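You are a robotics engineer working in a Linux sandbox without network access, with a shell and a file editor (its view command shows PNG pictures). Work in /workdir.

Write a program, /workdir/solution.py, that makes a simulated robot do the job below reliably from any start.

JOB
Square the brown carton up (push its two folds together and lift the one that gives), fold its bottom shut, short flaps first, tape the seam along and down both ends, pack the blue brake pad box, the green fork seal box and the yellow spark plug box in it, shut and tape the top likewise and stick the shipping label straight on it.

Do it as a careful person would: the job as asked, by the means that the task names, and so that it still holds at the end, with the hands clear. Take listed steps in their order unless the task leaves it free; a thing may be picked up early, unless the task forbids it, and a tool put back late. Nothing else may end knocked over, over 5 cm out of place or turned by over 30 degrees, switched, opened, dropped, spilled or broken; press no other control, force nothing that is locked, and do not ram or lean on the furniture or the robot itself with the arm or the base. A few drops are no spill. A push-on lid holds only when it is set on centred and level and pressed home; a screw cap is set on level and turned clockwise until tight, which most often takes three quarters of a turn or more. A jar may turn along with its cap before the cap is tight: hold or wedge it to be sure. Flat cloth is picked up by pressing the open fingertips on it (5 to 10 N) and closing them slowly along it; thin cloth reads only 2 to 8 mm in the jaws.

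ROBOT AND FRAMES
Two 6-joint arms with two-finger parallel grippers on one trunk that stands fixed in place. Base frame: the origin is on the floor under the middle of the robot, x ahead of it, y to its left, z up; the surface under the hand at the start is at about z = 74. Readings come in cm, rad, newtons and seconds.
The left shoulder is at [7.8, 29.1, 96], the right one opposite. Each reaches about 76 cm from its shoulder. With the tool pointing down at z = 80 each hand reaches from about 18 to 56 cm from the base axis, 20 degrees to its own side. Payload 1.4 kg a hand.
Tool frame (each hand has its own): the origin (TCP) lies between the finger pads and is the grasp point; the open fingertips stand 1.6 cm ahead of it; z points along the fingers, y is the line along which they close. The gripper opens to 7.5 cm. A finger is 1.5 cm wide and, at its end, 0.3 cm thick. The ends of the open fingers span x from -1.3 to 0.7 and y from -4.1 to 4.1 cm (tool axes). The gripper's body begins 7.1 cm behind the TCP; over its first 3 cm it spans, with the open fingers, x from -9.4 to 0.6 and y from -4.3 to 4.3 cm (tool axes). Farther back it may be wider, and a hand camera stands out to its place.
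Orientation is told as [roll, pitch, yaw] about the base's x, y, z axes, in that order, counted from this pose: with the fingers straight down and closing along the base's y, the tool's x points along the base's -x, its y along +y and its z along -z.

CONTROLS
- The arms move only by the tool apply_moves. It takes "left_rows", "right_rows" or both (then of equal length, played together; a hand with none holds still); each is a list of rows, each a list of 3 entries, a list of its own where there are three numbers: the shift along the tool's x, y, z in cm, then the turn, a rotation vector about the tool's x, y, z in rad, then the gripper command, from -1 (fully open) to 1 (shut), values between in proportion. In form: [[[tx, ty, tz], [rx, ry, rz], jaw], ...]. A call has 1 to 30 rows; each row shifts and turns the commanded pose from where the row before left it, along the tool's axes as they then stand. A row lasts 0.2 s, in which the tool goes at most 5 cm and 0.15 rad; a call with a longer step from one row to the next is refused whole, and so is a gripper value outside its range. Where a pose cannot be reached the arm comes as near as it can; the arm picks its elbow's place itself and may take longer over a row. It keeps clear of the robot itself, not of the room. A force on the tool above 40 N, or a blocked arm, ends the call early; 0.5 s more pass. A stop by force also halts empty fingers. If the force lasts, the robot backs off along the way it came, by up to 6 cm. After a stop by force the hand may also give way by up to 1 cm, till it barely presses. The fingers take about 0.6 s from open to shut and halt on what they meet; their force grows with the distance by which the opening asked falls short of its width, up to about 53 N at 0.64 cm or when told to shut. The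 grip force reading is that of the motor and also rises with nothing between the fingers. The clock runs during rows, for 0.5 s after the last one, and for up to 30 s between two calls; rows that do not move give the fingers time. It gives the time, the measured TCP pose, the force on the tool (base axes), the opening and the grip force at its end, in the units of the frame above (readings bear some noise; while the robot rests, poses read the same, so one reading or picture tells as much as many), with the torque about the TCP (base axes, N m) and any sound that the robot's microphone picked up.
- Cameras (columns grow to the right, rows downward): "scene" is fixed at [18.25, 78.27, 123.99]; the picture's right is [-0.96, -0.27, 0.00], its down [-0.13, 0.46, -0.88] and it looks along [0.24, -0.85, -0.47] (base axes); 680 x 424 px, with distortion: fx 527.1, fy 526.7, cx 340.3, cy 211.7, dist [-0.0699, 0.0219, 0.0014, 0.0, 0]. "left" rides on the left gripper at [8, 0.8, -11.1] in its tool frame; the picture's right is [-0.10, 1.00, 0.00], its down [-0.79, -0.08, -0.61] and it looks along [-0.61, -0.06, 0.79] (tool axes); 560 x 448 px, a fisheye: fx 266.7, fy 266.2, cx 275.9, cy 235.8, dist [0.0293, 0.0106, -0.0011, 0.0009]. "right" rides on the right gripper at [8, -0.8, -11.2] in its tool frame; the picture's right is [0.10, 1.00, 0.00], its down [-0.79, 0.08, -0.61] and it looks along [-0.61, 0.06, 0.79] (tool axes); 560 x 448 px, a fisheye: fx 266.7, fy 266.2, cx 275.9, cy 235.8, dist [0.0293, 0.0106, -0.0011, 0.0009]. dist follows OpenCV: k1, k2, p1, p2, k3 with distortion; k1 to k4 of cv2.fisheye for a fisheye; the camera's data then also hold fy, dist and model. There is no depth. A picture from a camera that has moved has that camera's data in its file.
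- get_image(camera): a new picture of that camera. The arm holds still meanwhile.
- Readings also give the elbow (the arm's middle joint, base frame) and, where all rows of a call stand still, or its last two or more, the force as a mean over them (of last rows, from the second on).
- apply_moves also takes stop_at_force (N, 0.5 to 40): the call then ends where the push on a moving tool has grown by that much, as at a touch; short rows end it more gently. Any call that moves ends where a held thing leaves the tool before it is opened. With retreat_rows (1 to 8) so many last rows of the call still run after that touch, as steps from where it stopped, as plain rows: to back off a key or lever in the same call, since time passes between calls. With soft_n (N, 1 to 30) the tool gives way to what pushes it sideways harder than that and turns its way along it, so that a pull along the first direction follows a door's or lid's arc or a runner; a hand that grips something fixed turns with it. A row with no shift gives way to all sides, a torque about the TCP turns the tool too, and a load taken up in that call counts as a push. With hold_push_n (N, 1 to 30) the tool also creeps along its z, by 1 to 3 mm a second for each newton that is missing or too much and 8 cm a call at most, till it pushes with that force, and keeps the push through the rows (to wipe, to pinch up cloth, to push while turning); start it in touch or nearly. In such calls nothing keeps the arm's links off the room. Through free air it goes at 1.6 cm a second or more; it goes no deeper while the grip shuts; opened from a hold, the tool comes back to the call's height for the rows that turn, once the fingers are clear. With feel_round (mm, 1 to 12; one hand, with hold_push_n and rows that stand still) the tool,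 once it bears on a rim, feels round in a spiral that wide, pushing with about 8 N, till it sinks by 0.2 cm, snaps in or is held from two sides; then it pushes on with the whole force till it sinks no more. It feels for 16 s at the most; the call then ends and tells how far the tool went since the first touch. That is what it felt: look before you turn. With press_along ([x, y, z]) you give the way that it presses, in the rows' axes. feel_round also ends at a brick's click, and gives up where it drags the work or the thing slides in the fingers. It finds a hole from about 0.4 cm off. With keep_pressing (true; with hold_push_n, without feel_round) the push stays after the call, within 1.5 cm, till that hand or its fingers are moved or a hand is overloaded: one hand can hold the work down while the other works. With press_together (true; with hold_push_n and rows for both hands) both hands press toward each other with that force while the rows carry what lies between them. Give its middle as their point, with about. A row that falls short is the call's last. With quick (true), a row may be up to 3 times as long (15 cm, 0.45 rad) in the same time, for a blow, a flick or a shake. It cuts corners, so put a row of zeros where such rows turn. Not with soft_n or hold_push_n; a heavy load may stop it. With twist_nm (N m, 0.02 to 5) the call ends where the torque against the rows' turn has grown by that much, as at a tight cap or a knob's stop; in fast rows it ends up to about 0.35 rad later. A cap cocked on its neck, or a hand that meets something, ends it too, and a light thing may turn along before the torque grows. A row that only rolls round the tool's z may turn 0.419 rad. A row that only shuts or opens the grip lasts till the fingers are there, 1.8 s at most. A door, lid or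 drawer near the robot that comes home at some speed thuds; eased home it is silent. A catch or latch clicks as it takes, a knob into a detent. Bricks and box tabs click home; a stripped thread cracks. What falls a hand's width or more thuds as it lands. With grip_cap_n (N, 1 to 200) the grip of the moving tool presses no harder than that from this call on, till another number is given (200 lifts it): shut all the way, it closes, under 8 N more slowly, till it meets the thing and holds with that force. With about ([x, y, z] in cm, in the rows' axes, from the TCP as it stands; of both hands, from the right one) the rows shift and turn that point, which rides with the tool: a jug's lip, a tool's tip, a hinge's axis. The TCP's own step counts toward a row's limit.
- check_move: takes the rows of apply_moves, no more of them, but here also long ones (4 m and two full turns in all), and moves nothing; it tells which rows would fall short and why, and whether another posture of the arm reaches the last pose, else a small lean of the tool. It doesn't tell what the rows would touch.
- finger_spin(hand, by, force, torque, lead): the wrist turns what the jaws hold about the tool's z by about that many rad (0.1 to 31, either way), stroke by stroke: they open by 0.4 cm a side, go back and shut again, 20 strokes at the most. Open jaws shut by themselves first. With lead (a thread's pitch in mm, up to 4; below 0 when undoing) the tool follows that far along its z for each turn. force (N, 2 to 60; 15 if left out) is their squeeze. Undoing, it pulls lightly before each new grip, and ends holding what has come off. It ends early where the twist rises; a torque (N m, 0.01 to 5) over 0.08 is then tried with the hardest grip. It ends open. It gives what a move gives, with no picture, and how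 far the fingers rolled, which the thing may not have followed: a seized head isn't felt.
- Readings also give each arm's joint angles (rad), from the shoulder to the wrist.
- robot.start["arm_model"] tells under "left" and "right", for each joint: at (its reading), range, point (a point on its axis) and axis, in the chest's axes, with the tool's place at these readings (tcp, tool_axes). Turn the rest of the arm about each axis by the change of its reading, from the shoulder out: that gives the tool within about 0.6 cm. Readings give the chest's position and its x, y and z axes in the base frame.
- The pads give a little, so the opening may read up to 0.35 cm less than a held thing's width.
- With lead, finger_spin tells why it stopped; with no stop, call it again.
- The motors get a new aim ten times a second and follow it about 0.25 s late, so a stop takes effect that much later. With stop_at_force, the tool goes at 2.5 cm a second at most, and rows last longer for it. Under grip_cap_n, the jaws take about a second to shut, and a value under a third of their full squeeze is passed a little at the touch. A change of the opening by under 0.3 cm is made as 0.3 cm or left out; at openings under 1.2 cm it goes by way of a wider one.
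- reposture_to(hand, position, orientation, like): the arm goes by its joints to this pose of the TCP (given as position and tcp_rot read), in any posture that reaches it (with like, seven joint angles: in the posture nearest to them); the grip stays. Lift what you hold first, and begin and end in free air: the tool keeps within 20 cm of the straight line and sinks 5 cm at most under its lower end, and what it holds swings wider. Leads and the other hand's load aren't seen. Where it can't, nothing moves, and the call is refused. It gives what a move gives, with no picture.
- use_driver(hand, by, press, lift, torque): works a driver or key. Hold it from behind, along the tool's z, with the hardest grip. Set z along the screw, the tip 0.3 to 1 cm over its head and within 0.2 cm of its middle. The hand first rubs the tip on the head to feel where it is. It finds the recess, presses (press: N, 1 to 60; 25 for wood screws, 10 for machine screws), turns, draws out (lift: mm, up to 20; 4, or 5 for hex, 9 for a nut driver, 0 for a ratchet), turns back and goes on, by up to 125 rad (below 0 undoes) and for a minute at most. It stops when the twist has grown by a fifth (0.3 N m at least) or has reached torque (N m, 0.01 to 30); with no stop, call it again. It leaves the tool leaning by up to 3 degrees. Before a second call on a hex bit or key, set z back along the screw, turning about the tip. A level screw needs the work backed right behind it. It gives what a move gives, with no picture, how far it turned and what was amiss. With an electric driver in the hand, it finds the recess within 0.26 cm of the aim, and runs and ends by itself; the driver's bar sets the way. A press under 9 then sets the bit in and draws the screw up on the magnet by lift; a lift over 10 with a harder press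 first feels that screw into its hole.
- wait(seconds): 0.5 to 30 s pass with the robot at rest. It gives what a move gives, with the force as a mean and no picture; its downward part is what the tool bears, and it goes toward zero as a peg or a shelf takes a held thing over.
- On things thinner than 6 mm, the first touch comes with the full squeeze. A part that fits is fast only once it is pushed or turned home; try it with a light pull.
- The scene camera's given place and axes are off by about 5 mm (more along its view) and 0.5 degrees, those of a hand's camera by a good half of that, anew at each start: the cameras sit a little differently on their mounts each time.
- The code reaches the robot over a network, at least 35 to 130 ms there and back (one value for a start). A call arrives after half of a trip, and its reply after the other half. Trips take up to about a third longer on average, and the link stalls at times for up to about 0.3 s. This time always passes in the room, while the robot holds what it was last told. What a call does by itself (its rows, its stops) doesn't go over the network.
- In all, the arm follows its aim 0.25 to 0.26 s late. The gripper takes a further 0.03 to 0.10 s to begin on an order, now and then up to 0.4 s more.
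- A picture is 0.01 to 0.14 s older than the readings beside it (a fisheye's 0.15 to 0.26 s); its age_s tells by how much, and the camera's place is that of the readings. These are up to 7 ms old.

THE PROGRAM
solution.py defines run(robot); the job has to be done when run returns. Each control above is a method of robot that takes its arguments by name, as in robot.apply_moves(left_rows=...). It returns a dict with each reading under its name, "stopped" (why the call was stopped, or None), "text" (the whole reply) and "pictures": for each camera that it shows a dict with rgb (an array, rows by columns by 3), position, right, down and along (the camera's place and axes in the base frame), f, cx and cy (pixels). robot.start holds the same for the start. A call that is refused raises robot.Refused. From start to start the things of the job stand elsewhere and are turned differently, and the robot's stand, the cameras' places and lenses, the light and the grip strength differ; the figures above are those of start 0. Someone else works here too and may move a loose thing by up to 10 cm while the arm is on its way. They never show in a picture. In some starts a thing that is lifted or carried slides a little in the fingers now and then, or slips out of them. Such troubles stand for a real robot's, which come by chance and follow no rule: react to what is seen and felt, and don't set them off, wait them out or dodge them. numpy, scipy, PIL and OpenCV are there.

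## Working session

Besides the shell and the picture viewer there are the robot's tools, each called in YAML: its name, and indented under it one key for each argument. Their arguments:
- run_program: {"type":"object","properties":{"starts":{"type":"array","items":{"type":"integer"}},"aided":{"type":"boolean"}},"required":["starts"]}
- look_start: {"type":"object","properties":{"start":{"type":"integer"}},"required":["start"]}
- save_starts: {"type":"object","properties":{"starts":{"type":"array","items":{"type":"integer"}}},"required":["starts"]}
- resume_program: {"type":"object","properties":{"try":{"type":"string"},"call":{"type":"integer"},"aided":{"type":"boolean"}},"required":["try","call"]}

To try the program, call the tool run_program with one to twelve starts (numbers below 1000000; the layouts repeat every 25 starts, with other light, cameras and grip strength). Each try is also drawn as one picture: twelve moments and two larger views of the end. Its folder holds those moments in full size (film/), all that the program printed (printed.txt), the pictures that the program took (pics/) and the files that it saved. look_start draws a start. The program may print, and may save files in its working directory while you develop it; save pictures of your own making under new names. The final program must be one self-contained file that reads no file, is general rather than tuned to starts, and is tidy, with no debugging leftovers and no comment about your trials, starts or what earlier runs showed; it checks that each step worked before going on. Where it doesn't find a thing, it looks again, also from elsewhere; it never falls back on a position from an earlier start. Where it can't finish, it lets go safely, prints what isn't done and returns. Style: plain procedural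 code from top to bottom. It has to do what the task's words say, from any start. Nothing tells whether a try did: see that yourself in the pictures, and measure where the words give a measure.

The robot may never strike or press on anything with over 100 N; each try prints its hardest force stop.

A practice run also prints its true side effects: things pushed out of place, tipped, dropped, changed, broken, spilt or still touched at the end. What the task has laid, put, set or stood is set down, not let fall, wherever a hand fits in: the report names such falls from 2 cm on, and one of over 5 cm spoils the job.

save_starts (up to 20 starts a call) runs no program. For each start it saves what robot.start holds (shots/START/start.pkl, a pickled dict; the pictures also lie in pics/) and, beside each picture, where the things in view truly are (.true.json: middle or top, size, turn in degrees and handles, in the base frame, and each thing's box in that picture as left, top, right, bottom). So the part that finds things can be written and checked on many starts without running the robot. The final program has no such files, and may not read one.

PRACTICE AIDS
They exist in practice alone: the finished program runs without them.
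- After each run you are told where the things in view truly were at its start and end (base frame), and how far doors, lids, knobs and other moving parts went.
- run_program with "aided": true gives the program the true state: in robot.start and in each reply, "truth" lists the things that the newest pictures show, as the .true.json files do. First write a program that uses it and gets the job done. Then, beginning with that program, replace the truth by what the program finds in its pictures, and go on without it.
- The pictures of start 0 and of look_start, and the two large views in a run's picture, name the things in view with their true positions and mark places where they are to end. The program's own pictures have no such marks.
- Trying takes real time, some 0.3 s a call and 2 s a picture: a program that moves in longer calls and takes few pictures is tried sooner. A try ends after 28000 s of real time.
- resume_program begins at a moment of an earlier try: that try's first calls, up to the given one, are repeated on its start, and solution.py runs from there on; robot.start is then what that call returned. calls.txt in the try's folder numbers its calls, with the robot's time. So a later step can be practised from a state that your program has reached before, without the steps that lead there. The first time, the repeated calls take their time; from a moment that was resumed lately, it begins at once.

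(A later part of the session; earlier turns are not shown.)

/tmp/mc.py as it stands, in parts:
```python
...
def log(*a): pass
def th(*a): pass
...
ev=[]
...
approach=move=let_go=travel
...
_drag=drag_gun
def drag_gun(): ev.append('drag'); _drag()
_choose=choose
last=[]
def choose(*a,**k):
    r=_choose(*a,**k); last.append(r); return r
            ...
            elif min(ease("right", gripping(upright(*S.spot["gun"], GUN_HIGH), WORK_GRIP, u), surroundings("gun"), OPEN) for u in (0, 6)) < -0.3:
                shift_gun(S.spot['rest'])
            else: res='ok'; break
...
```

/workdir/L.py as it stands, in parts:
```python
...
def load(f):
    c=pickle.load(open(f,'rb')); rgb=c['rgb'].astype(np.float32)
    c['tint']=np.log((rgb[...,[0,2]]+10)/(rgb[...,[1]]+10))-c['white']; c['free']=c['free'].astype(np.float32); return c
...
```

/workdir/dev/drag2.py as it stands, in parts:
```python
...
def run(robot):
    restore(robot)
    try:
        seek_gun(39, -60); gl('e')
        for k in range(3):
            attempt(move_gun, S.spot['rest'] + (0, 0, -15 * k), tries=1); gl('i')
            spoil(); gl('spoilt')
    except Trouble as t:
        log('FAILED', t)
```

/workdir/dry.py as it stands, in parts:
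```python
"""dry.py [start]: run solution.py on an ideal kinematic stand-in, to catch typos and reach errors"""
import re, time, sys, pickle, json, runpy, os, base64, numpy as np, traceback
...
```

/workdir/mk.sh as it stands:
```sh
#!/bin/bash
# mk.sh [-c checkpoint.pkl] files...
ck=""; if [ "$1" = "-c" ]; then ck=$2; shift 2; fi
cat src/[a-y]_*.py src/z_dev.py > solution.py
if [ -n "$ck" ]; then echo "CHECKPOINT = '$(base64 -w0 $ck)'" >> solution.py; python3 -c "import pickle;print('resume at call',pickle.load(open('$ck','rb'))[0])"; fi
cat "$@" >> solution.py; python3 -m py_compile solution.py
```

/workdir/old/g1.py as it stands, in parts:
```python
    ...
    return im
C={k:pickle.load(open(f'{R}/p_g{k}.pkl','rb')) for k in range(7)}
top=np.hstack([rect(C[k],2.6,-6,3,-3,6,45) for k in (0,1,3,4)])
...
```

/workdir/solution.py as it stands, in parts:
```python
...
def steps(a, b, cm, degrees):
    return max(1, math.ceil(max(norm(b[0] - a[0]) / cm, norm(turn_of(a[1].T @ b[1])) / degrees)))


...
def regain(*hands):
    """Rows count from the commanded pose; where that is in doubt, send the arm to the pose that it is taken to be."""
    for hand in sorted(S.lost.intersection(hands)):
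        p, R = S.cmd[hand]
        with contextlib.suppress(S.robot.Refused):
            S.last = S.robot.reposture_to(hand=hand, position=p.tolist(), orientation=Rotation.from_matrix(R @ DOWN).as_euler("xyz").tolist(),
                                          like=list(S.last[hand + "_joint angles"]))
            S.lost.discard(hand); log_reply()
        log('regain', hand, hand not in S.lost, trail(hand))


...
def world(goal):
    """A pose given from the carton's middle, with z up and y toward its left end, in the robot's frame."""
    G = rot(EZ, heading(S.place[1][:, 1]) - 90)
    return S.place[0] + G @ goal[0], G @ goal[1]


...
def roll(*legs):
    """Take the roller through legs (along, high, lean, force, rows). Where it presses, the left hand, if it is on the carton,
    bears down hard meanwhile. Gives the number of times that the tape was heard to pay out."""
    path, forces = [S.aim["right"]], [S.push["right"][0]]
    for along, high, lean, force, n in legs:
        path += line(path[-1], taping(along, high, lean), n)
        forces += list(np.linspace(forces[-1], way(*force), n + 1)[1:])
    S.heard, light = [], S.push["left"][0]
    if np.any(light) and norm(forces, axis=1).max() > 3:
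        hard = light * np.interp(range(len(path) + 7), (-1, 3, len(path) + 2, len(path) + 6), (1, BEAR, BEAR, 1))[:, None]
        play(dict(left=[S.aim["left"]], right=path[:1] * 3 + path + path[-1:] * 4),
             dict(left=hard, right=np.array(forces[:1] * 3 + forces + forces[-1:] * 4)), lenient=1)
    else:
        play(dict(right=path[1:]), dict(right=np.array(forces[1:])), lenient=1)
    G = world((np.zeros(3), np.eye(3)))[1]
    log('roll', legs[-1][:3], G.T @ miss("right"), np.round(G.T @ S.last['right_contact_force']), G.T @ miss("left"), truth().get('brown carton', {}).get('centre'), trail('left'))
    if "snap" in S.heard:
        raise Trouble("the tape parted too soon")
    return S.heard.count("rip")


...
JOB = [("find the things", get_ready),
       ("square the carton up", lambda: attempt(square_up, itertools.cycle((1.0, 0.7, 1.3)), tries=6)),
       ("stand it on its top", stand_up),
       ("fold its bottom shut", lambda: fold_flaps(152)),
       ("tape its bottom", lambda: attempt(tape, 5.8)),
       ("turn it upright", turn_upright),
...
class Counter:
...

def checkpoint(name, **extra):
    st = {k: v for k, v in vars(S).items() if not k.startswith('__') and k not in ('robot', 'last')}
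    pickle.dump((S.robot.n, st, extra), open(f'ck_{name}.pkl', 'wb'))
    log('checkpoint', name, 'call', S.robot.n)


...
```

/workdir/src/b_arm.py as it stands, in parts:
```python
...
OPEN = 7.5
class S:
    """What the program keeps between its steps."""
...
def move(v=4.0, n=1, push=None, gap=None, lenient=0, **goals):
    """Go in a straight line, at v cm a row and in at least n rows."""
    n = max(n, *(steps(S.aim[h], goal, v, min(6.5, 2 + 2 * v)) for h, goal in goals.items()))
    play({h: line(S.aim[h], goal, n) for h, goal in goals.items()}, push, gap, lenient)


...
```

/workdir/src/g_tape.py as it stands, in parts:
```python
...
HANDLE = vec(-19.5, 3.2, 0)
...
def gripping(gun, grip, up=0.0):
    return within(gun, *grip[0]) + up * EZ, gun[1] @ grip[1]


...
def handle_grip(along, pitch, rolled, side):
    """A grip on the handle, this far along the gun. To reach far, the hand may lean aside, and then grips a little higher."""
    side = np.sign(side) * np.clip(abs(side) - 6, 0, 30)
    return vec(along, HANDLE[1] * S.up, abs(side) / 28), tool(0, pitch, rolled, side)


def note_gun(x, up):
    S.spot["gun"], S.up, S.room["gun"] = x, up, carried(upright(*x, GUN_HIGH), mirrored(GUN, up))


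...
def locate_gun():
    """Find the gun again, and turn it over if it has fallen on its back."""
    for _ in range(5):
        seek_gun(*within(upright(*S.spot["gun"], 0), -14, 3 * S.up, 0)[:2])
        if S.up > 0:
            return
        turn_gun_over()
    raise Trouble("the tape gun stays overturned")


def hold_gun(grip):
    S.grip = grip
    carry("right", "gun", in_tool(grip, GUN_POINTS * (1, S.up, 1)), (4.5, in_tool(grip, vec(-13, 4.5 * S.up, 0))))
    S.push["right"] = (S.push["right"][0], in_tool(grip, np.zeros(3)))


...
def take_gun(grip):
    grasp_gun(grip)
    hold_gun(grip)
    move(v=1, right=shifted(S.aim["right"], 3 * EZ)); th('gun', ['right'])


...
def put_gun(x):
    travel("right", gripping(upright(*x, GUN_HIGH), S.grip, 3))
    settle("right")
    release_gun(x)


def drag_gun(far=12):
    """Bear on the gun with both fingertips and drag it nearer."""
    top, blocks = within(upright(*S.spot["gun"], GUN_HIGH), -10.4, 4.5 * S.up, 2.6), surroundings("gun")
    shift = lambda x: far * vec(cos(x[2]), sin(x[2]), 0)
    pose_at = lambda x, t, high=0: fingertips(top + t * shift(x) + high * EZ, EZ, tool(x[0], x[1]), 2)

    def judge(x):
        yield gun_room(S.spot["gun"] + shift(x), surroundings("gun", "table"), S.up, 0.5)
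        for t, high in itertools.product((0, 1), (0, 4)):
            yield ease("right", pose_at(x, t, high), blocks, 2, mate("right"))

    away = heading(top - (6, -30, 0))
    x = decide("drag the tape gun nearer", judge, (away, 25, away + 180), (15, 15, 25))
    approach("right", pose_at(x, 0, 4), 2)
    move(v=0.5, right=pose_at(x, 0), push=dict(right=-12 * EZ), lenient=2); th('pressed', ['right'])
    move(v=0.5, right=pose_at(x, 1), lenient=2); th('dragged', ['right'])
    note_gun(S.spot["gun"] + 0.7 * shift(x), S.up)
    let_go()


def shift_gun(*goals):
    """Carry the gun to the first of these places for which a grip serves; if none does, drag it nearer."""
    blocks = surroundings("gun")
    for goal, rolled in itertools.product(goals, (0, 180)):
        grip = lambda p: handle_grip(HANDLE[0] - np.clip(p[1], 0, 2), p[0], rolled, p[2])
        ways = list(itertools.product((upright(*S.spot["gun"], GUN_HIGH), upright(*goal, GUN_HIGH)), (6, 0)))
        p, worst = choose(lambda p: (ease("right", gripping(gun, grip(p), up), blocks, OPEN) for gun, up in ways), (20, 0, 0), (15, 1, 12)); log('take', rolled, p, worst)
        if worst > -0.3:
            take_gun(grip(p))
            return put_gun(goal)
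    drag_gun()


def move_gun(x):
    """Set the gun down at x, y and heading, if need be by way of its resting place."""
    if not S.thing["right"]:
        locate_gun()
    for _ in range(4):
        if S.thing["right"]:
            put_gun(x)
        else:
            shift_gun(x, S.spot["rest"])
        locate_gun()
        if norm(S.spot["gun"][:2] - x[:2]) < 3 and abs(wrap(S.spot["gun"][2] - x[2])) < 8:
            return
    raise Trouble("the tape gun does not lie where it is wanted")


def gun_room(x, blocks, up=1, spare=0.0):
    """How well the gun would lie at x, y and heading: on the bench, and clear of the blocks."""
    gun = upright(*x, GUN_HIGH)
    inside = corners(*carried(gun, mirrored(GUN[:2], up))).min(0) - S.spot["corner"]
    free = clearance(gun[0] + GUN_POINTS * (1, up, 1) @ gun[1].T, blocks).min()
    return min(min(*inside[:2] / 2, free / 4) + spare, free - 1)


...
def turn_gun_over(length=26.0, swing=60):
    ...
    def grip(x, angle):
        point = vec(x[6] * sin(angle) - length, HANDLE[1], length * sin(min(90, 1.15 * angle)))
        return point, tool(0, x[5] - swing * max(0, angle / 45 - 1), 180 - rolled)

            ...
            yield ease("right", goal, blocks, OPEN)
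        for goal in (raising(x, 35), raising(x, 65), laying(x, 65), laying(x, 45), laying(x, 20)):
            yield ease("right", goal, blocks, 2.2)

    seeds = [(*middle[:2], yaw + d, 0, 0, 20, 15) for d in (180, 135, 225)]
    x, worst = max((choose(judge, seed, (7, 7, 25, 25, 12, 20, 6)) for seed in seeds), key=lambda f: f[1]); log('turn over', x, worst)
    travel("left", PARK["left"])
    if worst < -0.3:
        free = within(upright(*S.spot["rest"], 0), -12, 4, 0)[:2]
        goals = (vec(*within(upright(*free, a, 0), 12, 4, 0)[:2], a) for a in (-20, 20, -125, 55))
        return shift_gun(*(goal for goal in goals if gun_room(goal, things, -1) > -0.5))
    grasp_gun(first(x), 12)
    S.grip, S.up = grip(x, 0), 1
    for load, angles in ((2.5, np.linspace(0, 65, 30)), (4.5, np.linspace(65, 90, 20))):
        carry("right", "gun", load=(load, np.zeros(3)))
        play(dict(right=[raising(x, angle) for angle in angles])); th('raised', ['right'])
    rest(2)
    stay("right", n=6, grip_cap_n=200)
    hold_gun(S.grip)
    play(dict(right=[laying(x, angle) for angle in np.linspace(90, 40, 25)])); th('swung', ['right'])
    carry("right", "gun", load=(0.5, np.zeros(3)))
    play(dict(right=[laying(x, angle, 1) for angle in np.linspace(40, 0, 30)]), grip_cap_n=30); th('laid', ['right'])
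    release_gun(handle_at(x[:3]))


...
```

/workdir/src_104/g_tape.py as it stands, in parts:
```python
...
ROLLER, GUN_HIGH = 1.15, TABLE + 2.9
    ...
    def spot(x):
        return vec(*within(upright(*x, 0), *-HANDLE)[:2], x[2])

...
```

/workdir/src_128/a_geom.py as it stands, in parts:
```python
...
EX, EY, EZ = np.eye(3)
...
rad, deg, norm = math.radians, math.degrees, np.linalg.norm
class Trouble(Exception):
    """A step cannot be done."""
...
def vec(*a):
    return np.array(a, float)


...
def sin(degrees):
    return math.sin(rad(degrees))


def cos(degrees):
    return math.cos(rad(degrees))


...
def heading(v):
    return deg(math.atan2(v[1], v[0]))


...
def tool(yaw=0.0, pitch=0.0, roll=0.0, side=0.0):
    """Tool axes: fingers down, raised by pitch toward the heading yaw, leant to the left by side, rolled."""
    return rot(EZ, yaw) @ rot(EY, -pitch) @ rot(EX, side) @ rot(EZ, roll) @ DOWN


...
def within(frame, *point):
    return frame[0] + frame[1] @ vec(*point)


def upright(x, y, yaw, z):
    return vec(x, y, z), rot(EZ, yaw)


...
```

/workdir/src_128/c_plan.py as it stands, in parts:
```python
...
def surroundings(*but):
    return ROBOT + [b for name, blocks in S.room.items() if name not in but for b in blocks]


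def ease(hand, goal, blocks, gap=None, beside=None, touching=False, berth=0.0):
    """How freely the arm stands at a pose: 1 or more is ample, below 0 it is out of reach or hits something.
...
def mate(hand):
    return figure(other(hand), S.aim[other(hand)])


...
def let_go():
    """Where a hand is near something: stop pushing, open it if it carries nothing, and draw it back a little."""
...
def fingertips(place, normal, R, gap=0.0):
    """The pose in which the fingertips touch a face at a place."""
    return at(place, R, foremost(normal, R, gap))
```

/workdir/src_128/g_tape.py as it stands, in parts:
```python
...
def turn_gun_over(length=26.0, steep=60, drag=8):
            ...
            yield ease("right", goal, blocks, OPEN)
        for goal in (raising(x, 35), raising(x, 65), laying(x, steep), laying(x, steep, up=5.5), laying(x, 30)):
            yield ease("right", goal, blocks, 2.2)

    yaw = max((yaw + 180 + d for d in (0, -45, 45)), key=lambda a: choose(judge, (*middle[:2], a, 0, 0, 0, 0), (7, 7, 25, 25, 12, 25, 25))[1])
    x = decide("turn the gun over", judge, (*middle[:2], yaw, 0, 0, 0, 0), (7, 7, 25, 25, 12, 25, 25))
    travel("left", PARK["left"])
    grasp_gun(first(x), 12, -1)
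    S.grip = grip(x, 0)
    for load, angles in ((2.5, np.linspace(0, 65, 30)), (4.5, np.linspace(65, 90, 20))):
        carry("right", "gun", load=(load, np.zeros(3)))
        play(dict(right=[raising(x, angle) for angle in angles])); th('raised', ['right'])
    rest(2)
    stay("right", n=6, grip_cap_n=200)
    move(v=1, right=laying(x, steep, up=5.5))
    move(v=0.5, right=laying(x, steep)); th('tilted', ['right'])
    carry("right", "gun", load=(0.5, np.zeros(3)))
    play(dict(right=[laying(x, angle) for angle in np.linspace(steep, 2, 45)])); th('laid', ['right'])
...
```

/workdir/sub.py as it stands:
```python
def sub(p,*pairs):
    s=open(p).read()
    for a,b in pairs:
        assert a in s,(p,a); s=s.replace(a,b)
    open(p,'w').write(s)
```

resume_program:
  try: "132_start414"
  call: 163
  aided: true

```text
start 414: the program ran to its end; ended at 415 s after 61 calls; force stops 0; side effects: pc gun is still touched; picture: runs/137_start414/film.png
truly, at the start (base frame, cm): brown carton middle [52.3, -20.9, 74.2], turned -93.0 degrees; blue brake pad box middle [51.0, 21.0, 75.8], turned -7.0 degrees; brown carton inside top [47.9, -20.7, 81.8], turned -93.0 degrees; green fork seal box middle [48.8, 6.3, 75.7], turned -8.0 degrees; yellow spark plug box middle [50.4, 13.5, 75.7], turned -6.0 degrees; shipping label middle [65.0, 8.0, 81.5], turned -86.0 degrees; brown carton left bottom flap middle [44.0, -16.9, 74.8], turned to 0.0 degrees (shut 90.0, open 0.0); brown carton front bottom flap middle [43.4, -20.4, 74.2], turned to 0.0 degrees (shut 90.0, open 0.0); brown carton left wall middle [52.5, -17.4, 74.8], turned to 2.0 degrees (shut 90.0, open 0.0); brown carton back bottom flap middle [42.6, -35.4, 75.1], turned to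 0.0 degrees (shut 90.0, open 0.0); brown carton back wall middle [51.5, -35.9, 75.1], turned to 178.0 degrees (shut 90.0, open 0.0); brown carton left top flap middle [61.0, -17.8, 74.8], turned to 0.0 degrees (shut 90.0, open 0.0); brown carton front top flap middle [61.2, -21.4, 74.2], turned to 0.0 degrees (shut 90.0, open 0.0); orange spares tray middle [50.0, 13.6, 74.7], turned -97.0 degrees; brown carton back top flap middle [60.4, -36.3, 75.1], turned to 0.0 degrees (shut 90.0, open 0.0)
truly, at the end (base frame, cm): brown carton middle [52.2, -20.9, 74.2], turned -92.0 degrees; blue brake pad box middle [51.0, 21.0, 75.8], turned -7.0 degrees; brown carton inside top [47.8, -20.7, 81.8], turned -92.0 degrees; green fork seal box middle [48.8, 6.3, 75.7], turned -8.0 degrees; yellow spark plug box middle [50.4, 13.5, 75.7], turned -6.0 degrees; shipping label middle [65.0, 8.0, 81.5], turned -86.0 degrees; red tape gun middle [45.5, -67.6, 76.9], turned 21.0 degrees; brown carton right bottom flap middle [43.0, -39.0, 74.4], turned to 0.0 degrees (shut 90.0, open 0.0); brown carton right wall middle [51.5, -39.4, 74.4], turned to 2.0 degrees (shut 90.0, open 0.0); brown carton back bottom flap middle [42.7, -35.5, 75.1], turned to 0.4 degrees (shut 90.0, open 0.0); brown carton back wall middle [51.6, -35.9, 75.1], turned to 178.0 degrees (shut 90.0, open 0.0); orange spares tray middle [50.0, 13.6, 74.7], turned -97.0 degrees; brown carton back top flap middle [60.5, -36.2, 75.1], turned to 0.0 degrees (shut 90.0, open 0.0)
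truly, parts that move: brown carton left bottom flap turns from 90 (shut) to 0 (open) degrees: 0 at the start, 0 to 0 on the way, 0 at the end; brown carton front bottom flap turns from 90 (shut) to 0 (open) degrees: 0 at the start, 0 to 0 on the way, 0 at the end; brown carton left wall turns from 90 (shut) to 0 (open) degrees: 2 at the start, 2 to 2 on the way, 2 at the end; brown carton back bottom flap turns from 90 (shut) to 0 (open) degrees: 0 at the start, 0 to 0.4 on the way, 0.4 at the end; brown carton back wall turns from 90 (shut) to 0 (open) degrees: 178 at the start, 178 to 178 on the way, 178 at the end; brown carton left top flap turns from 90 (shut) to 0 (open) degrees: 0 at the start, 0 to 0 on the way, 0 at the end; brown carton front top flap turns from 90 (shut) to 0 (open) degrees: 0 at the start, 0 to 0 on the way, -0 at the end; brown carton back top flap turns from 90 (shut) to 0 (open) degrees: 0 at the start, 0 to 0 on the way, 0 at the end
```

```bash
cd /workdir; grep -v "^gun 1 .* 0.0$\|^gun again\|^take\|^raised" runs/$(ls runs | tail -1)/log.txt | cut -c1-170 | sed 's/\[52.3, -20.9, 74.2\] -93.0 0//' | head -70
```

```text
gun -1 [  41.27  -74.38 -101.56] 0.66 0.82 0.15
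e [  41.27  -74.38 -101.56] -1 [([38.8, -60.2, 76.9], -103.0, 180)]
== move_gun
gun -1 [  41.19  -74.43 -101.69] 0.74 0.81 0.15
turn over [ 46.4  -68.14  95.16  20.45   6.43 -36.45  22.68] 0.06465862222071594
swung  #185 [52.2, -20.9, 74.2] -92.0 0  R[ 45.7 -61.   96.5] e[-0.1  0.2  0.1] F[ 0  0 -4] g2.2 d0.3/1
laid   #186 [52.2, -20.9, 74.2] -92.0 0  R[ 47.2 -74.3  76. ] e[ 0.1  1.4 -0.7] F[-5  6  0] g2.2 d1.5/2
put    #187 [52.2, -20.9, 74.2] -92.0 0  R[ 47.3 -74.5  75.8] e[0.2 1.3 0. ] F[1 2 4] g2.2 d2.4/2
gun 1 [ 47.49 -47.48  96.8 ] 0.81 0.72 0.96
gun    #202 [52.2, -20.9, 74.2] -92.0 0  R[ 47.4 -69.3  79.3] e[-0.2 -0.2 -0.3] F[ 0  0 -6] g2.2 d4.7/5
put    #206 [52.2, -20.9, 74.2] -92.0 0  R[ 39.3 -71.6  78.4] e[ 0.9 -0.2  1.7] F[-3  0  8] g2.2 d3.5/4
gun 1 [ 60.8  -66.83  19.74] 0.76 0.72 0.96
i [ 60.8  -66.83  19.74] 1 [([45.5, -67.4, 76.9], 19.0, 0)]
turn over [ 58.85 -63.09 174.97  14.52  -8.07 -47.94  13.02] 0.45013971522368135
REACH right [-0.99  1.38  0.24  1.44  1.33 -1.36] -0.3562997844185958 [ 37.9 -78.1  82.4]
FAILED a place is out of the right hand's reach
```

```bash
cd /workdir; cat > /tmp/ed.py <<'EOF'
from sub import sub
for f,u in (('src/g_tape.py','1'),('dev/drag2.py','-1')):
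  sub(f,
('    S.grip, S.up = grip(x, 0), %s\n'%u,'    S.grip = grip(x, 0)\n'),
('''    hold_gun(S.grip)
''','''    S.up = %s
    hold_gun(S.grip)
'''%u))
EOF
PYTHONPATH=. python3 /tmp/ed.py; ./mk.sh -c runs/132_start414/ck_spoilt.pkl dev/drag2.py
```

```text
resume at call 163
```

resume_program:
  try: "132_start414"
  call: 163
  aided: true

```text
start 414: the program ran to its end; ended at 328 s after 19 calls; force stops 0; side effects: none; picture: runs/138_start414/film.png
truly, at the start (base frame, cm): brown carton middle [52.3, -20.9, 74.2], turned -93.0 degrees; blue brake pad box middle [51.0, 21.0, 75.8], turned -7.0 degrees; brown carton inside top [47.9, -20.7, 81.8], turned -93.0 degrees; green fork seal box middle [48.8, 6.3, 75.7], turned -8.0 degrees; yellow spark plug box middle [50.4, 13.5, 75.7], turned -6.0 degrees; shipping label middle [65.0, 8.0, 81.5], turned -86.0 degrees; brown carton left bottom flap middle [44.0, -16.9, 74.8], turned to 0.0 degrees (shut 90.0, open 0.0); brown carton front bottom flap middle [43.4, -20.4, 74.2], turned to 0.0 degrees (shut 90.0, open 0.0); brown carton left wall middle [52.5, -17.4, 74.8], turned to 2.0 degrees (shut 90.0, open 0.0); brown carton back bottom flap middle [42.6, -35.4, 75.1], turned to 0.0 degrees (shut 90.0, open 0.0); brown carton back wall middle [51.5, -35.9, 75.1], turned to 178.0 degrees (shut 90.0, open 0.0); brown carton left top flap middle [61.0, -17.8, 74.8], turned to 0.0 degrees (shut 90.0, open 0.0); brown carton front top flap middle [61.2, -21.4, 74.2], turned to 0.0 degrees (shut 90.0, open 0.0); orange spares tray middle [50.0, 13.6, 74.7], turned -97.0 degrees; brown carton back top flap middle [60.4, -36.3, 75.1], turned to 0.0 degrees (shut 90.0, open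 0.0)
truly, at the end (base frame, cm): brown carton middle [52.3, -20.8, 74.2], turned -93.0 degrees; blue brake pad box middle [51.0, 21.0, 75.8], turned -7.0 degrees; brown carton inside top [47.9, -20.6, 81.9], turned -93.0 degrees; green fork seal box middle [48.8, 6.3, 75.7], turned -8.0 degrees; yellow spark plug box middle [50.4, 13.5, 75.7], turned -6.0 degrees; shipping label middle [65.0, 8.0, 81.5], turned -86.0 degrees; red tape gun middle [43.2, -58.1, 76.9], turned -107.0 degrees; brown carton back bottom flap middle [42.7, -35.3, 75.0], turned to 0.3 degrees (shut 90.0, open 0.0); brown carton back wall middle [51.6, -35.7, 75.1], turned to 178.0 degrees (shut 90.0, open 0.0); brown carton back top flap middle [60.5, -36.2, 75.1], turned to 0.1 degrees (shut 90.0, open 0.0); brown carton front bottom flap middle [43.4, -20.3, 74.2], turned to 0.0 degrees (shut 90.0, open 0.0); brown carton left bottom flap middle [44.0, -16.8, 74.9], turned to 0.2 degrees (shut 90.0, open 0.0); brown carton left wall middle [52.5, -17.3, 74.9], turned to 2.0 degrees (shut 90.0, open 0.0); brown carton front top flap middle [61.2, -21.2, 74.2], turned to -0.0 degrees (shut 90.0, open 0.0); brown carton left top flap middle [61.0, -17.7, 74.9], turned to 0.2 degrees (shut 90.0, open 0.0); orange spares tray middle [50.0, 13.6, 74.7], turned -97.0 degrees
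truly, parts that move: brown carton left bottom flap turns from 90 (shut) to 0 (open) degrees: 0 at the start, 0 to 0.2 on the way, 0.2 at the end; brown carton front bottom flap turns from 90 (shut) to 0 (open) degrees: 0 at the start, 0 to 0 on the way, 0 at the end; brown carton left wall turns from 90 (shut) to 0 (open) degrees: 2 at the start, 2 to 2 on the way, 2 at the end; brown carton back bottom flap turns from 90 (shut) to 0 (open) degrees: 0 at the start, 0 to 0.4 on the way, 0.3 at the end; brown carton back wall turns from 90 (shut) to 0 (open) degrees: 178 at the start, 178 to 178 on the way, 178 at the end; brown carton left top flap turns from 90 (shut) to 0 (open) degrees: 0 at the start, 0 to 0.2 on the way, 0.2 at the end; brown carton front top flap turns from 90 (shut) to 0 (open) degrees: 0 at the start, 0 to 0 on the way, -0 at the end; brown carton back top flap turns from 90 (shut) to 0 (open) degrees: 0 at the start, 0 to 0.1 on the way, 0.1 at the end
```

```bash
cd /workdir; grep -v "^gun 1 .* 0.0$\|^gun again\|^take\|^raised\|^gun  \|^==" runs/$(ls runs | tail -1)/log.txt | cut -c1-170 | sed 's/\[52.., -20.., 74.2\] -9..0 0//' | head -70
```

```text
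gun -1 [  41.27  -74.38 -101.56] 0.66 0.82 0.15
e [  41.27  -74.38 -101.56] -1 [([38.8, -60.2, 76.9], -103.0, 180)]
gun -1 [  41.19  -74.44 -101.7 ] 0.74 0.81 0.15
turn over [ 46.4  -68.14  95.15  20.45   6.43 -36.45  22.68] 0.07027460843291
   !! 180 ['0.2/1', '12.3/36'] stopped in row 15 (right hand): the held thing left the tool; the commanded pose is now the measured one
regain left True 0.0/0
regain right True 0.1/0
TROUBLE a move was stopped in row 15 (right hand): the held thing left the tool; the commanded pose is now the measured one
FAILED a move was stopped in row 15 (right hand): the held thing left the tool; the commanded pose is now the measured one
```

```bash
cd /workdir; tail -9 runs/138_start414/log.txt | cut -c1-170; tail -12 runs/138_start414/calls.txt; grep "raised\|gun again" runs/137_start414/log.txt | cut -c1-170 | head -4
```

```text
gun 1 [ 50.88 -30.17  77.  ] 0.74 0.44 0.0
gun -1 [  41.19  -74.44 -101.7 ] 0.74 0.81 0.15
turn over [ 46.4  -68.14  95.15  20.45   6.43 -36.45  22.68] 0.07027460843291
gun again [-0.38 -0.37 -1.15] 0.8076923076923077
   !! 180 ['0.2/1', '12.3/36'] stopped in row 15 (right hand): the held thing left the tool; the commanded pose is now the measured one
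regain left True 0.0/0
regain right True 0.1/0
TROUBLE a move was stopped in row 15 (right hand): the held thing left the tool; the commanded pose is now the measured one
FAILED a move was stopped in row 15 (right hand): the held thing left the tool; the commanded pose is now the measured one
171 305.6 s apply_moves
172 311.7 s apply_moves
173 311.8 s get_image
174 313.8 s apply_moves
175 314.8 s apply_moves
176 315.8 s apply_moves
177 316.8 s apply_moves
178 321.8 s apply_moves
179 323.0 s apply_moves
180 327.0 s apply_moves
181 327.7 s reposture_to
182 328.5 s reposture_to
gun again [-0.35 -0.36 -0.95] 0.8113207547169812
raised #181 [52.2, -20.9, 74.2] -92.0 0 lw=2 R[ 47.1 -52.1 100.3] e[ 0.1  0.6 -1.5] F[ 5  1 -2] g2.2 d3.6/7
raised #182 [52.2, -20.9, 74.2] -92.0 0  R[ 45.2 -53.6 105.1] e[ 0.1 -0.  -0.2] F[ 0 -1 -2] g2.2 d1.7/5
gun again [ 0.15 -0.15 -0.54] 0.8888888888888888
```

```bash
cd /workdir; sed -i 's/tries=1)/tries=3)/' dev/drag2.py; ./mk.sh -c runs/132_start414/ck_spoilt.pkl dev/drag2.py
```

```text
resume at call 163
```

resume_program:
  try: "132_start414"
  call: 163
  aided: true

```text
start 414: the program ran to its end; ended at 528 s after 115 calls; force stops 0; side effects: none; picture: runs/139_start414/film.png
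truly, at the start (base frame, cm): brown carton middle [52.3, -20.9, 74.2], turned -93.0 degrees; blue brake pad box middle [51.0, 21.0, 75.8], turned -7.0 degrees; brown carton inside top [47.9, -20.7, 81.8], turned -93.0 degrees; green fork seal box middle [48.8, 6.3, 75.7], turned -8.0 degrees; yellow spark plug box middle [50.4, 13.5, 75.7], turned -6.0 degrees; shipping label middle [65.0, 8.0, 81.5], turned -86.0 degrees; brown carton left bottom flap middle [44.0, -16.9, 74.8], turned to 0.0 degrees (shut 90.0, open 0.0); brown carton front bottom flap middle [43.4, -20.4, 74.2], turned to 0.0 degrees (shut 90.0, open 0.0); brown carton left wall middle [52.5, -17.4, 74.8], turned to 2.0 degrees (shut 90.0, open 0.0); brown carton back bottom flap middle [42.6, -35.4, 75.1], turned to 0.0 degrees (shut 90.0, open 0.0); brown carton back wall middle [51.5, -35.9, 75.1], turned to 178.0 degrees (shut 90.0, open 0.0); brown carton left top flap middle [61.0, -17.8, 74.8], turned to 0.0 degrees (shut 90.0, open 0.0); brown carton front top flap middle [61.2, -21.4, 74.2], turned to 0.0 degrees (shut 90.0, open 0.0); orange spares tray middle [50.0, 13.6, 74.7], turned -97.0 degrees; brown carton back top flap middle [60.4, -36.3, 75.1], turned to 0.0 degrees (shut 90.0, open 0.0)
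truly, at the end (base frame, cm): brown carton middle [52.3, -20.9, 74.2], turned -93.0 degrees; blue brake pad box middle [51.0, 21.0, 75.8], turned -7.0 degrees; brown carton inside top [47.8, -20.7, 81.8], turned -93.0 degrees; green fork seal box middle [48.8, 6.3, 75.7], turned -8.0 degrees; yellow spark plug box middle [50.4, 13.5, 75.7], turned -6.0 degrees; shipping label middle [65.0, 8.0, 81.5], turned -86.0 degrees; red tape gun middle [49.2, -55.1, 76.7], turned -167.0 degrees; brown carton right wall middle [51.3, -39.4, 74.4], turned to 2.0 degrees (shut 90.0, open 0.0); brown carton right top flap middle [59.8, -39.8, 74.4], turned to -0.0 degrees (shut 90.0, open 0.0); brown carton right bottom flap middle [42.8, -38.9, 74.4], turned to 0.0 degrees (shut 90.0, open 0.0); brown carton back wall middle [51.5, -35.9, 75.1], turned to 178.0 degrees (shut 90.0, open 0.0); brown carton back top flap middle [60.4, -36.3, 75.1], turned to 0.0 degrees (shut 90.0, open 0.0); brown carton back bottom flap middle [42.6, -35.4, 75.1], turned to 0.4 degrees (shut 90.0, open 0.0); brown carton front top flap middle [61.2, -21.4, 74.2], turned to -0.0 degrees (shut 90.0, open 0.0); brown carton front bottom flap middle [43.4, -20.4, 74.2], turned to -0.0 degrees (shut 90.0, open 0.0); orange spares tray middle [50.0, 13.6, 74.7], turned -97.0 degrees
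truly, parts that move: brown carton left bottom flap turns from 90 (shut) to 0 (open) degrees: 0 at the start, 0 to 0 on the way, 0 at the end; brown carton front bottom flap turns from 90 (shut) to 0 (open) degrees: 0 at the start, 0 to 0 on the way, -0 at the end; brown carton left wall turns from 90 (shut) to 0 (open) degrees: 2 at the start, 2 to 2 on the way, 2 at the end; brown carton back bottom flap turns from 90 (shut) to 0 (open) degrees: 0 at the start, 0 to 0.4 on the way, 0.4 at the end; brown carton back wall turns from 90 (shut) to 0 (open) degrees: 178 at the start, 178 to 178 on the way, 178 at the end; brown carton left top flap turns from 90 (shut) to 0 (open) degrees: 0 at the start, 0 to 0 on the way, 0 at the end; brown carton front top flap turns from 90 (shut) to 0 (open) degrees: 0 at the start, 0 to 0 on the way, -0 at the end; brown carton back top flap turns from 90 (shut) to 0 (open) degrees: 0 at the start, 0 to 0 on the way, 0 at the end
```

```bash
cd /workdir; grep -v "^gun 1 .* 0.0$\|^gun again\|^take\|^regain\|^gun  \|^==" runs/$(ls runs | tail -1)/log.txt | cut -c1-150 | sed 's/\[52.., -20.., 74.2\] -9..0 0//' | head -70
```

```text
gun -1 [  41.3   -74.41 -101.49] 0.66 0.82 0.15
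e [  41.3   -74.41 -101.49] -1 [([38.8, -60.2, 76.9], -103.0, 180)]
gun -1 [  41.19  -74.44 -101.7 ] 0.74 0.81 0.15
turn over [ 46.4  -68.15  95.15  20.45   6.43 -36.45  22.68] 0.07747729145528193
raised #178  lw=2 R[ 44.5 -51.4 100.2] e[ 0.3  0.7 -1.5] F[ 5  0 -4] g2.2 d3.6/7
raised #179   R[ 45.2 -53.6 105. ] e[ 0.1 -0.  -0.3] F[ 0 -2 -3] g2.2 d1.8/5
swung  #182   R[ 45.6 -60.9  96.5] e[-0.2  0.3  0. ] F[ 0  0 -2] g2.2 d0.3/1
laid   #183   R[ 47.2 -74.3  76.2] e[ 0.2  1.4 -0.6] F[-5  7  1] g2.2 d1.5/2
put    #184   R[ 47.3 -74.5  75.9] e[0.2 1.2 0.1] F[1 3 4] g2.2 d2.6/2
gun 1 [ 47.49 -47.84  97.  ] 0.79 0.7 0.96
put    #202   R[ 39.5 -72.4  78.9] e[ 1.  -0.9  2.2] F[-3  0  8] g2.2 d4.2/5
gun 1 [ 61.04 -66.97  22.68] 0.73 0.73 0.96
i [ 61.04 -66.97  22.68] 1 [([45.8, -68.4, 76.9], 23.0, 0)]
turn over [ 58.7  -62.14 181.64  15.64 -12.41 -45.22  15.32] 0.4594056890654698
raised #221   R[ 44.9 -63.6 100. ] e[-0.5 -0.1 -1.9] F[ 3 -4 -3] g2.2 d4.7/9
raised #222   R[ 51.2 -55.7 105.6] e[0.  0.3 0.1] F[ 1  0 -2] g2.2 d2.9/7
swung  #225   R[ 56.  -55.8  96.2] e[-0.4  0.1 -0.4] F[-2  2 -4] g2.2 d1.1/2
laid   #226  lw=2 R[ 65.2 -56.6  77.7] e[-1.1 -1.1  0.8] F[-6  3  6] g2.2 d2.4/4
put    #227  lw=2 R[ 65.2 -56.6  77.1] e[-1.1 -1.1  1.2] F[-3  2  9] g2.2 d3.5/5
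spoilt [ 39.11 -59.51 181.64] -1 [([52.9, -55.2, 76.7], -179.0, 176)]
gun -1 [  37.83  -60.09 -177.66] 0.75 0.62 0.2
turn over [ 40.   -42.71  16.58 -30.53  33.78  74.91   7.33] -1.000000000000017
REACH right [-0.56  1.48  0.28  1.03  1.09 -0.62] 0.0010651592034221836 [ 58.55 -56.31  77.33]
TROUBLE a place is out of the right hand's reach
gun -1 [  37.77  -60.05 -177.79] 0.7 0.64 0.2
turn over [ 39.95 -42.7   16.45 -30.53  33.78  74.91   7.33] -1.000000000000017
REACH right [-0.58  1.44  0.24  1.1   1.04 -0.62] -0.019659612453474296 [ 58.63 -56.28  80.41]
TROUBLE a place is out of the right hand's reach
   !! 258 ['0.1/0', '1.4/1'] stopped in row 6 (right hand): the held thing left the tool; the commanded pose is now the measured one
gun -1 [  37.26  -64.47 -163.79] 0.66 0.67 0.17
turn over [ 35.25 -44.2    7.05 -16.22  43.93  74.27  12.31] -0.8804238669787412
TROUBLE the tape gun's handle is not between the fingers
FAILED the tape gun's handle is not between the fingers
```

```bash
cd /workdir; grep -h "^take" runs/12[68]_*/log.txt runs/11*/log.txt | awk '{printf "%.1f\n", $NF}' | sort -n | uniq -c | tr '\n' ';'; cat > /tmp/v.py <<'EOF'
exec(open('/workdir/L.py').read())
o=[]
for f in sorted(glob.glob('runs/12[68]_*/ck_ready.pkl')):
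    st=pickle.load(open(f,'rb'))[1]['spot']
    o.append([round(norm(within(upright(*st[k],0),*HANDLE)[:2]-(6,-30))) for k in ('home','rest')])
print(o)
EOF
python3 /tmp/v.py; grep "^take" runs/139_start414/log.txt | tail -12
```

```text
      2 -5.4;      2 -5.1;      2 -5.0;      2 -4.7;     43 1.0;[[46, 44], [47, 51], [49, 45], [55, 52], [47, 50], [49, 45], [41, 42], [37, 38], [48, 46], [51, 51], [44, 44], [52, 48], [51, 52], [58, 52], [55, 54], [52, 52], [46, 51], [48, 51], [44, 50], [39, 44], [51, 53], [50, 49], [59, 53]]
take 180 [-10.94   1.38 -35.94] 0.9782828185690763
take 0 [-19.79  -0.06 -34.56] -3.743978019860822
take 180 [-1.84  0.71 36.05] -5.293611286164076
take 0 [-39.28  -0.04 -35.99] -2.869869198449467
take 180 [-33.72   0.18 -18.04] 0.009891083380864212
take 0 [-19.76  -0.08 -34.69] -3.749400742586927
take 180 [-1.84  0.71 36.05] -5.293611286164076
take 0 [-39.22  -0.05 -35.99] -2.896260138039027
take 180 [-35.45   0.14 -20.28] 0.03835944684967206
take 0 [-10.43  -0.2  -19.  ] -2.729869839217348
take 180 [10.74  1.27 36.14] -4.371472907200699
take 0 [-37.09  -0.01 -27.49] 0.20984491446474793
```

```bash
cd /workdir; cat > /tmp/ed.py <<'EOF'
from sub import sub
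sub('src/g_tape.py',
('''        free = within(upright(*S.spot["rest"], 0), -12, 4, 0)[:2]
        goals = (vec(*within(upright(*free, a, 0), 12, 4, 0)[:2], a) for a in (-20, 20, -125, 55))
        return shift_gun(*(goal for goal in goals if gun_room(goal, things, -1) > -0.5))
''','''        return shift_gun(*spare_places(-20, 20, -125, 95, 55))
'''),
('''def shift_gun(*goals):''','''def spare_places(*headings):
    """Ways for the gun to lie at its resting place with these headings."""
    middle = within(upright(*S.spot["rest"], 0), -12, 4, 0)[:2]
    places = (vec(*within(upright(*middle, a, 0), 12, -4 * S.up, 0)[:2], a) for a in headings)
    return [x for x in places if gun_room(x, surroundings("gun", "table"), S.up) > -0.5]


def shift_gun(*goals):'''),
('''    blocks = surroundings("gun")
    for goal, rolled in itertools.product(goals''','''    blocks, far = surroundings("gun"), norm(within(upright(*S.spot["gun"], 0), HANDLE[0], 0, 0)[:2] - (6, -30)) > 54
    for goal, rolled in itertools.product(goals'''),
('''        if worst > -0.3:
            take_gun''','''        if worst > (0.4 if far else -0.3):
            take_gun'''),
('shift_gun(x, S.spot["rest"])','shift_gun(x, S.spot["rest"], *spare_places(95, -70))'),
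('def drag_gun(far=12)','def drag_gun(far=10)'),
)
sub('/tmp/mc.py',("shift_gun(S.spot['rest'])","shift_gun(S.spot['rest'],*spare_places(95,-70))"),('range(5)','range(7)'))
EOF
PYTHONPATH=. python3 /tmp/ed.py;  (python3 /tmp/mc.py 1 > /tmp/mc1.txt 2>&1 &) ; python3 /tmp/mc.py 2 > /tmp/mc2.txt 2>&1; sleep 15; cat /tmp/mc1.txt /tmp/mc2.txt | sed 's/.*\[\(.*\)\] /\1 /; s/[,'"'"']//g' | sort | uniq -c | tr '\n' ';' | tr -s ' '; echo; grep -hv " ok$" /tmp/mc1.txt /tmp/mc2.txt | head
```

```text
 11 ok; 1 drag drag drag there is no room to drag the tape gun nearer; 1 drag drag put ok; 5 drag put ok; 2 drag put put ok; 2 drag put put put turn drag there is no room to drag the tape gun nearer; 1 drag put put turn drag there is no room to drag the tape gun nearer; 3 drag put put turn put ok; 1 drag put turn put ok; 68 put ok; 11 put put ok; 1 put put put put put put put no; 2 put put turn drag there is no room to drag the tape gun nearer; 3 put put turn put ok; 2 put turn drag there is no room to drag the tape gun nearer; 23 put turn put ok; 5 turn drag there is no room to drag the tape gun nearer; 48 turn put ok; 1 turn put put ok;
start406 -1 [ 61. -56.] 279 ['put', 'turn', 'drag'] there is no room to drag the tape gun nearer
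start406 -1 [ 57. -47.] 64 ['put', 'turn', 'drag'] there is no room to drag the tape gun nearer
start412 1 [ 44. -56.] 144 ['put', 'put', 'put', 'put', 'put', 'put', 'put'] no
start406 -1 [ 55. -55.] 284 ['turn', 'drag'] there is no room to drag the tape gun nearer
start406 -1 [ 53. -61.] 77 ['put', 'put', 'turn', 'drag'] there is no room to drag the tape gun nearer
start406 -1 [ 61. -69.] 113 ['drag', 'put', 'put', 'turn', 'drag'] there is no room to drag the tape gun nearer
start406 -1 [ 52. -49.] 51 ['turn', 'drag'] there is no room to drag the tape gun nearer
start406 -1 [ 61. -64.] 321 ['turn', 'drag'] there is no room to drag the tape gun nearer
start406 -1 [ 57. -60.] 351 ['turn', 'drag'] there is no room to drag the tape gun nearer
start406 -1 [ 59. -69.] 70 ['put', 'put', 'turn', 'drag'] there is no room to drag the tape gun nearer
```

```bash
cd /workdir; cat > /tmp/ed.py <<'EOF'
s=open('src/g_tape.py').read()
a=s.index('def drag_gun'); b=s.index('def move_gun')
s=s[:a]+'''def drag_gun(far=10):
    """If the gun's handle lies far off and there is room, bear on the gun with both fingertips and drag it nearer."""
    gun, blocks = upright(*S.spot["gun"], GUN_HIGH), surroundings("gun")
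    top, shift = within(gun, -10.4, 4.5 * S.up, 2.6), lambda x: far * vec(cos(x[2]), sin(x[2]), 0)
    pose_at = lambda x, t, high=0: fingertips(top + t * shift(x) + high * EZ, EZ, tool(x[0], x[1]), 2)

    def judge(x):
        yield gun_room(S.spot["gun"] + shift(x), surroundings("gun", "table"), S.up, 0.5)
        for t, high in itertools.product((0, 1), (0, 4)):
            yield ease("right", pose_at(x, t, high), blocks, 2, mate("right"))

    away = (within(gun, HANDLE[0], 0, 0) - (6, -30, 0))[:2]
    x, worst = choose(judge, (heading(away), 25, heading(away) + 180), (15, 15, 25)); log('drag', x, worst)
    if norm(away) < 48 or worst < -0.3:
        return False
    approach("right", pose_at(x, 0, 4), 2)
    move(v=0.5, right=pose_at(x, 0), push=dict(right=-12 * EZ), lenient=2); th('pressed', ['right'])
    move(v=0.5, right=pose_at(x, 1), lenient=2); th('dragged', ['right'])
    note_gun(S.spot["gun"] + 0.7 * shift(x), S.up)
    let_go()
    return True


def spare_places(*headings):
    """Ways for the gun to lie at its resting place with these headings."""
    middle = within(upright(*S.spot["rest"], 0), -12, 4, 0)[:2]
    places = (vec(*within(upright(*middle, a, 0), 12, -4 * S.up, 0)[:2], a) for a in headings)
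    return [x for x in places if gun_room(x, surroundings("gun", "table"), S.up) > -0.5]


def shift_gun(*goals):
    """Carry the gun to the first of these places for which a grip serves; if none serves well, drag it nearer instead."""
    blocks, worst = surroundings("gun"), -1
    for goal, rolled in itertools.product(goals, (0, 180)):
        grip = lambda p: handle_grip(HANDLE[0] - np.clip(p[1], 0, 2), p[0], rolled, p[2])
        ways = list(itertools.product((upright(*S.spot["gun"], GUN_HIGH), upright(*goal, GUN_HIGH)), (6, 0)))
        p, worst = choose(lambda p: (ease("right", gripping(gun, grip(p), up), blocks, OPEN) for gun, up in ways), (20, 0, 0), (15, 1, 12)); log('take', rolled, p, worst)
        if worst > -0.3:
            break
    if worst < 0.3 and drag_gun():
        return
    if worst <= -0.3:
        raise Trouble("there is no room to take the tape gun")
    take_gun(grip(p))
    put_gun(goal)


'''+s[b:]
open('src/g_tape.py','w').write(s)
from sub import sub
sub('/tmp/mc.py',("def drag_gun(): ev.append('drag'); _drag()","def drag_gun():\n    r=_drag()\n    if r: ev.append('drag')\n    return r"))
EOF
PYTHONPATH=. python3 /tmp/ed.py;  (python3 /tmp/mc.py 1 > /tmp/mc1.txt 2>&1 &) ; python3 /tmp/mc.py 2 > /tmp/mc2.txt 2>&1; sleep 15; cat /tmp/mc1.txt /tmp/mc2.txt | sed 's/.*\[\(.*\)\] /\1 /; s/[,'"'"']//g' | sort | uniq -c | tr '\n' ';' | tr -s ' '; echo; grep -hv " ok$" /tmp/mc1.txt /tmp/mc2.txt | head
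```

```text
 12 ok; 1 drag drag drag turn put ok; 2 drag drag put ok; 1 drag drag put put turn put ok; 6 drag put ok; 2 drag put put ok; 1 drag put put turn there is no room to take the tape gun; 4 drag put turn put ok; 1 drag put turn there is no room to take the tape gun; 2 drag turn put ok; 1 put drag put put turn put ok; 71 put ok; 9 put put ok; 2 put put put turn there is no room to take the tape gun; 3 put put turn put ok; 1 put put turn there is no room to take the tape gun; 21 put turn put ok; 2 put turn there is no room to take the tape gun; 53 turn put ok; 2 turn there is no room to take the tape gun;
start406 -1 [ 61. -56.] 279 ['put', 'turn'] there is no room to take the tape gun
start406 -1 [ 57. -47.] 64 ['put', 'turn'] there is no room to take the tape gun
start406 -1 [ 53. -61.] 77 ['put', 'put', 'turn'] there is no room to take the tape gun
start406 -1 [ 61. -69.] 113 ['drag', 'put', 'put', 'turn'] there is no room to take the tape gun
start406 -1 [ 57. -60.] 351 ['turn'] there is no room to take the tape gun
start406 -1 [ 59. -69.] 70 ['drag', 'put', 'turn'] there is no room to take the tape gun
start406 -1 [ 54. -63.] 175 ['put', 'put', 'put', 'turn'] there is no room to take the tape gun
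start406 -1 [ 60. -53.] 57 ['turn'] there is no room to take the tape gun
start406 -1 [ 54. -65.] 212 ['put', 'put', 'put', 'turn'] there is no room to take the tape gun
```

```bash
cd /workdir; cat > final.py <<'EOF'
"""Build the clean solution.py from src/."""
import ast, glob, re, sys, collections
DEV = {'log', 'th', 'lab', 'keep', 'shot', 'log_reply', 'checkpoint'}
s = open('head.txt').read() + ''.join(open(f).read() for f in sorted(glob.glob('src/[a-y]_*.py')))
s = s.replace('    G = world((np.zeros(3), np.eye(3)))[1]\n', '')
lines = s.split('\n')
nodes = [n for n in ast.walk(ast.parse(s)) if isinstance(n, ast.Expr) and isinstance(n.value, ast.Call) and getattr(n.value.func, 'id', '') in DEV]
for n in sorted(nodes, key=lambda n: (n.lineno, n.col_offset), reverse=True):
    a, b = lines[n.lineno - 1][:n.col_offset], lines[n.end_lineno - 1][n.end_col_offset:]
    new = a.rstrip().rstrip(';') + b if a.strip() else a + b.lstrip('; ')
    lines[n.lineno - 1:n.end_lineno] = [new] if new.strip() else []
s = '\n'.join(lines)
open('solution.py', 'w').write(s)
tree = ast.parse(s)
import builtins
used = collections.Counter(n.id for n in ast.walk(tree) if isinstance(n, ast.Name) and isinstance(n.ctx, ast.Load))
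stored = {n.id for n in ast.walk(tree) if isinstance(n, ast.Name) and not isinstance(n.ctx, ast.Load)} | {n.name for n in ast.walk(tree) if isinstance(n, (ast.FunctionDef, ast.ClassDef, ast.ExceptHandler))} \
    | {n.arg for n in ast.walk(tree) if isinstance(n, ast.arg)} | {(n.asname or n.name).split('.')[0] for n in ast.walk(tree) if isinstance(n, ast.alias)}
print('undefined', [k for k in used if k not in stored and not hasattr(builtins, k)])
print('unused', [k for k in stored if k not in used and k not in ('_', 'run', None)])
for f in [n for n in tree.body if isinstance(n, ast.FunctionDef)]:
    loads = {n.id for n in ast.walk(f) if isinstance(n, ast.Name) and isinstance(n.ctx, ast.Load)}
    un = {n.id for n in ast.walk(f) if isinstance(n, ast.Name) and isinstance(n.ctx, ast.Store)} | {n.arg for n in ast.walk(f) if isinstance(n, ast.arg)}
    if un - loads - {'_'}: print('  unused in', f.name, un - loads - {'_'})
names = collections.Counter(n.name for n in tree.body if isinstance(n, ast.FunctionDef)); print('twice', [k for k, v in names.items() if v > 1])
attrs = collections.Counter(n.attr for n in ast.walk(tree) if isinstance(n, ast.Attribute) and getattr(n.value, 'id', '') == 'S'); print('S', dict(attrs))
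print('semicolons', [i + 1 for i, l in enumerate(s.split('\n')) if re.search(r'\); \w', l) and '"""' not in l and '#' not in l])
print(len(s.split('\n')), 'lines; longest', sorted(map(len, s.split('\n')))[-12:], 'over 140:', sum(len(l) > 140 for l in s.split('\n')))
EOF
cat > head.txt <<'EOF'
"""Square up a carton, fold and tape its bottom, pack three boxes in it, fold and tape its top, and label it.

The arms are soft and their readings are off, so the program first calibrates arms and cameras on the flat carton, and aims each joint
past its friction and load. Things are found by fitting block models to the pictures. Each step chooses its hand poses by a search
for room, checks its result by sight, touch or sound, and begins afresh where it has gone wrong. JOB, at the end, lists the steps.
"""
EOF
python3 final.py
```

```text
undefined []
unused ['SHUT', 'lost', 'aim', 'cmd', 'trim', 'outward', 'thing', 'lag', 'heard']
twice []
S {'last': 12, 'grip': 21, 'up': 14, 'heard': 6, 'cal': 19, 'robot': 6, 'aim': 24, 'push': 18, 'white': 4, 'eye': 2, 'place': 38, 'shape': 43, 'room': 33, 'spot': 51, 'thing': 16, 'lag': 8, 'trim': 7, 'cmd': 6, 'held': 5, 'load': 5, 'gap': 5, 'size': 6, 'lost': 4}
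semicolons []
2484 lines; longest [152, 152, 153, 154, 159, 159, 159, 160, 160, 162, 162, 165] over 140: 30
```

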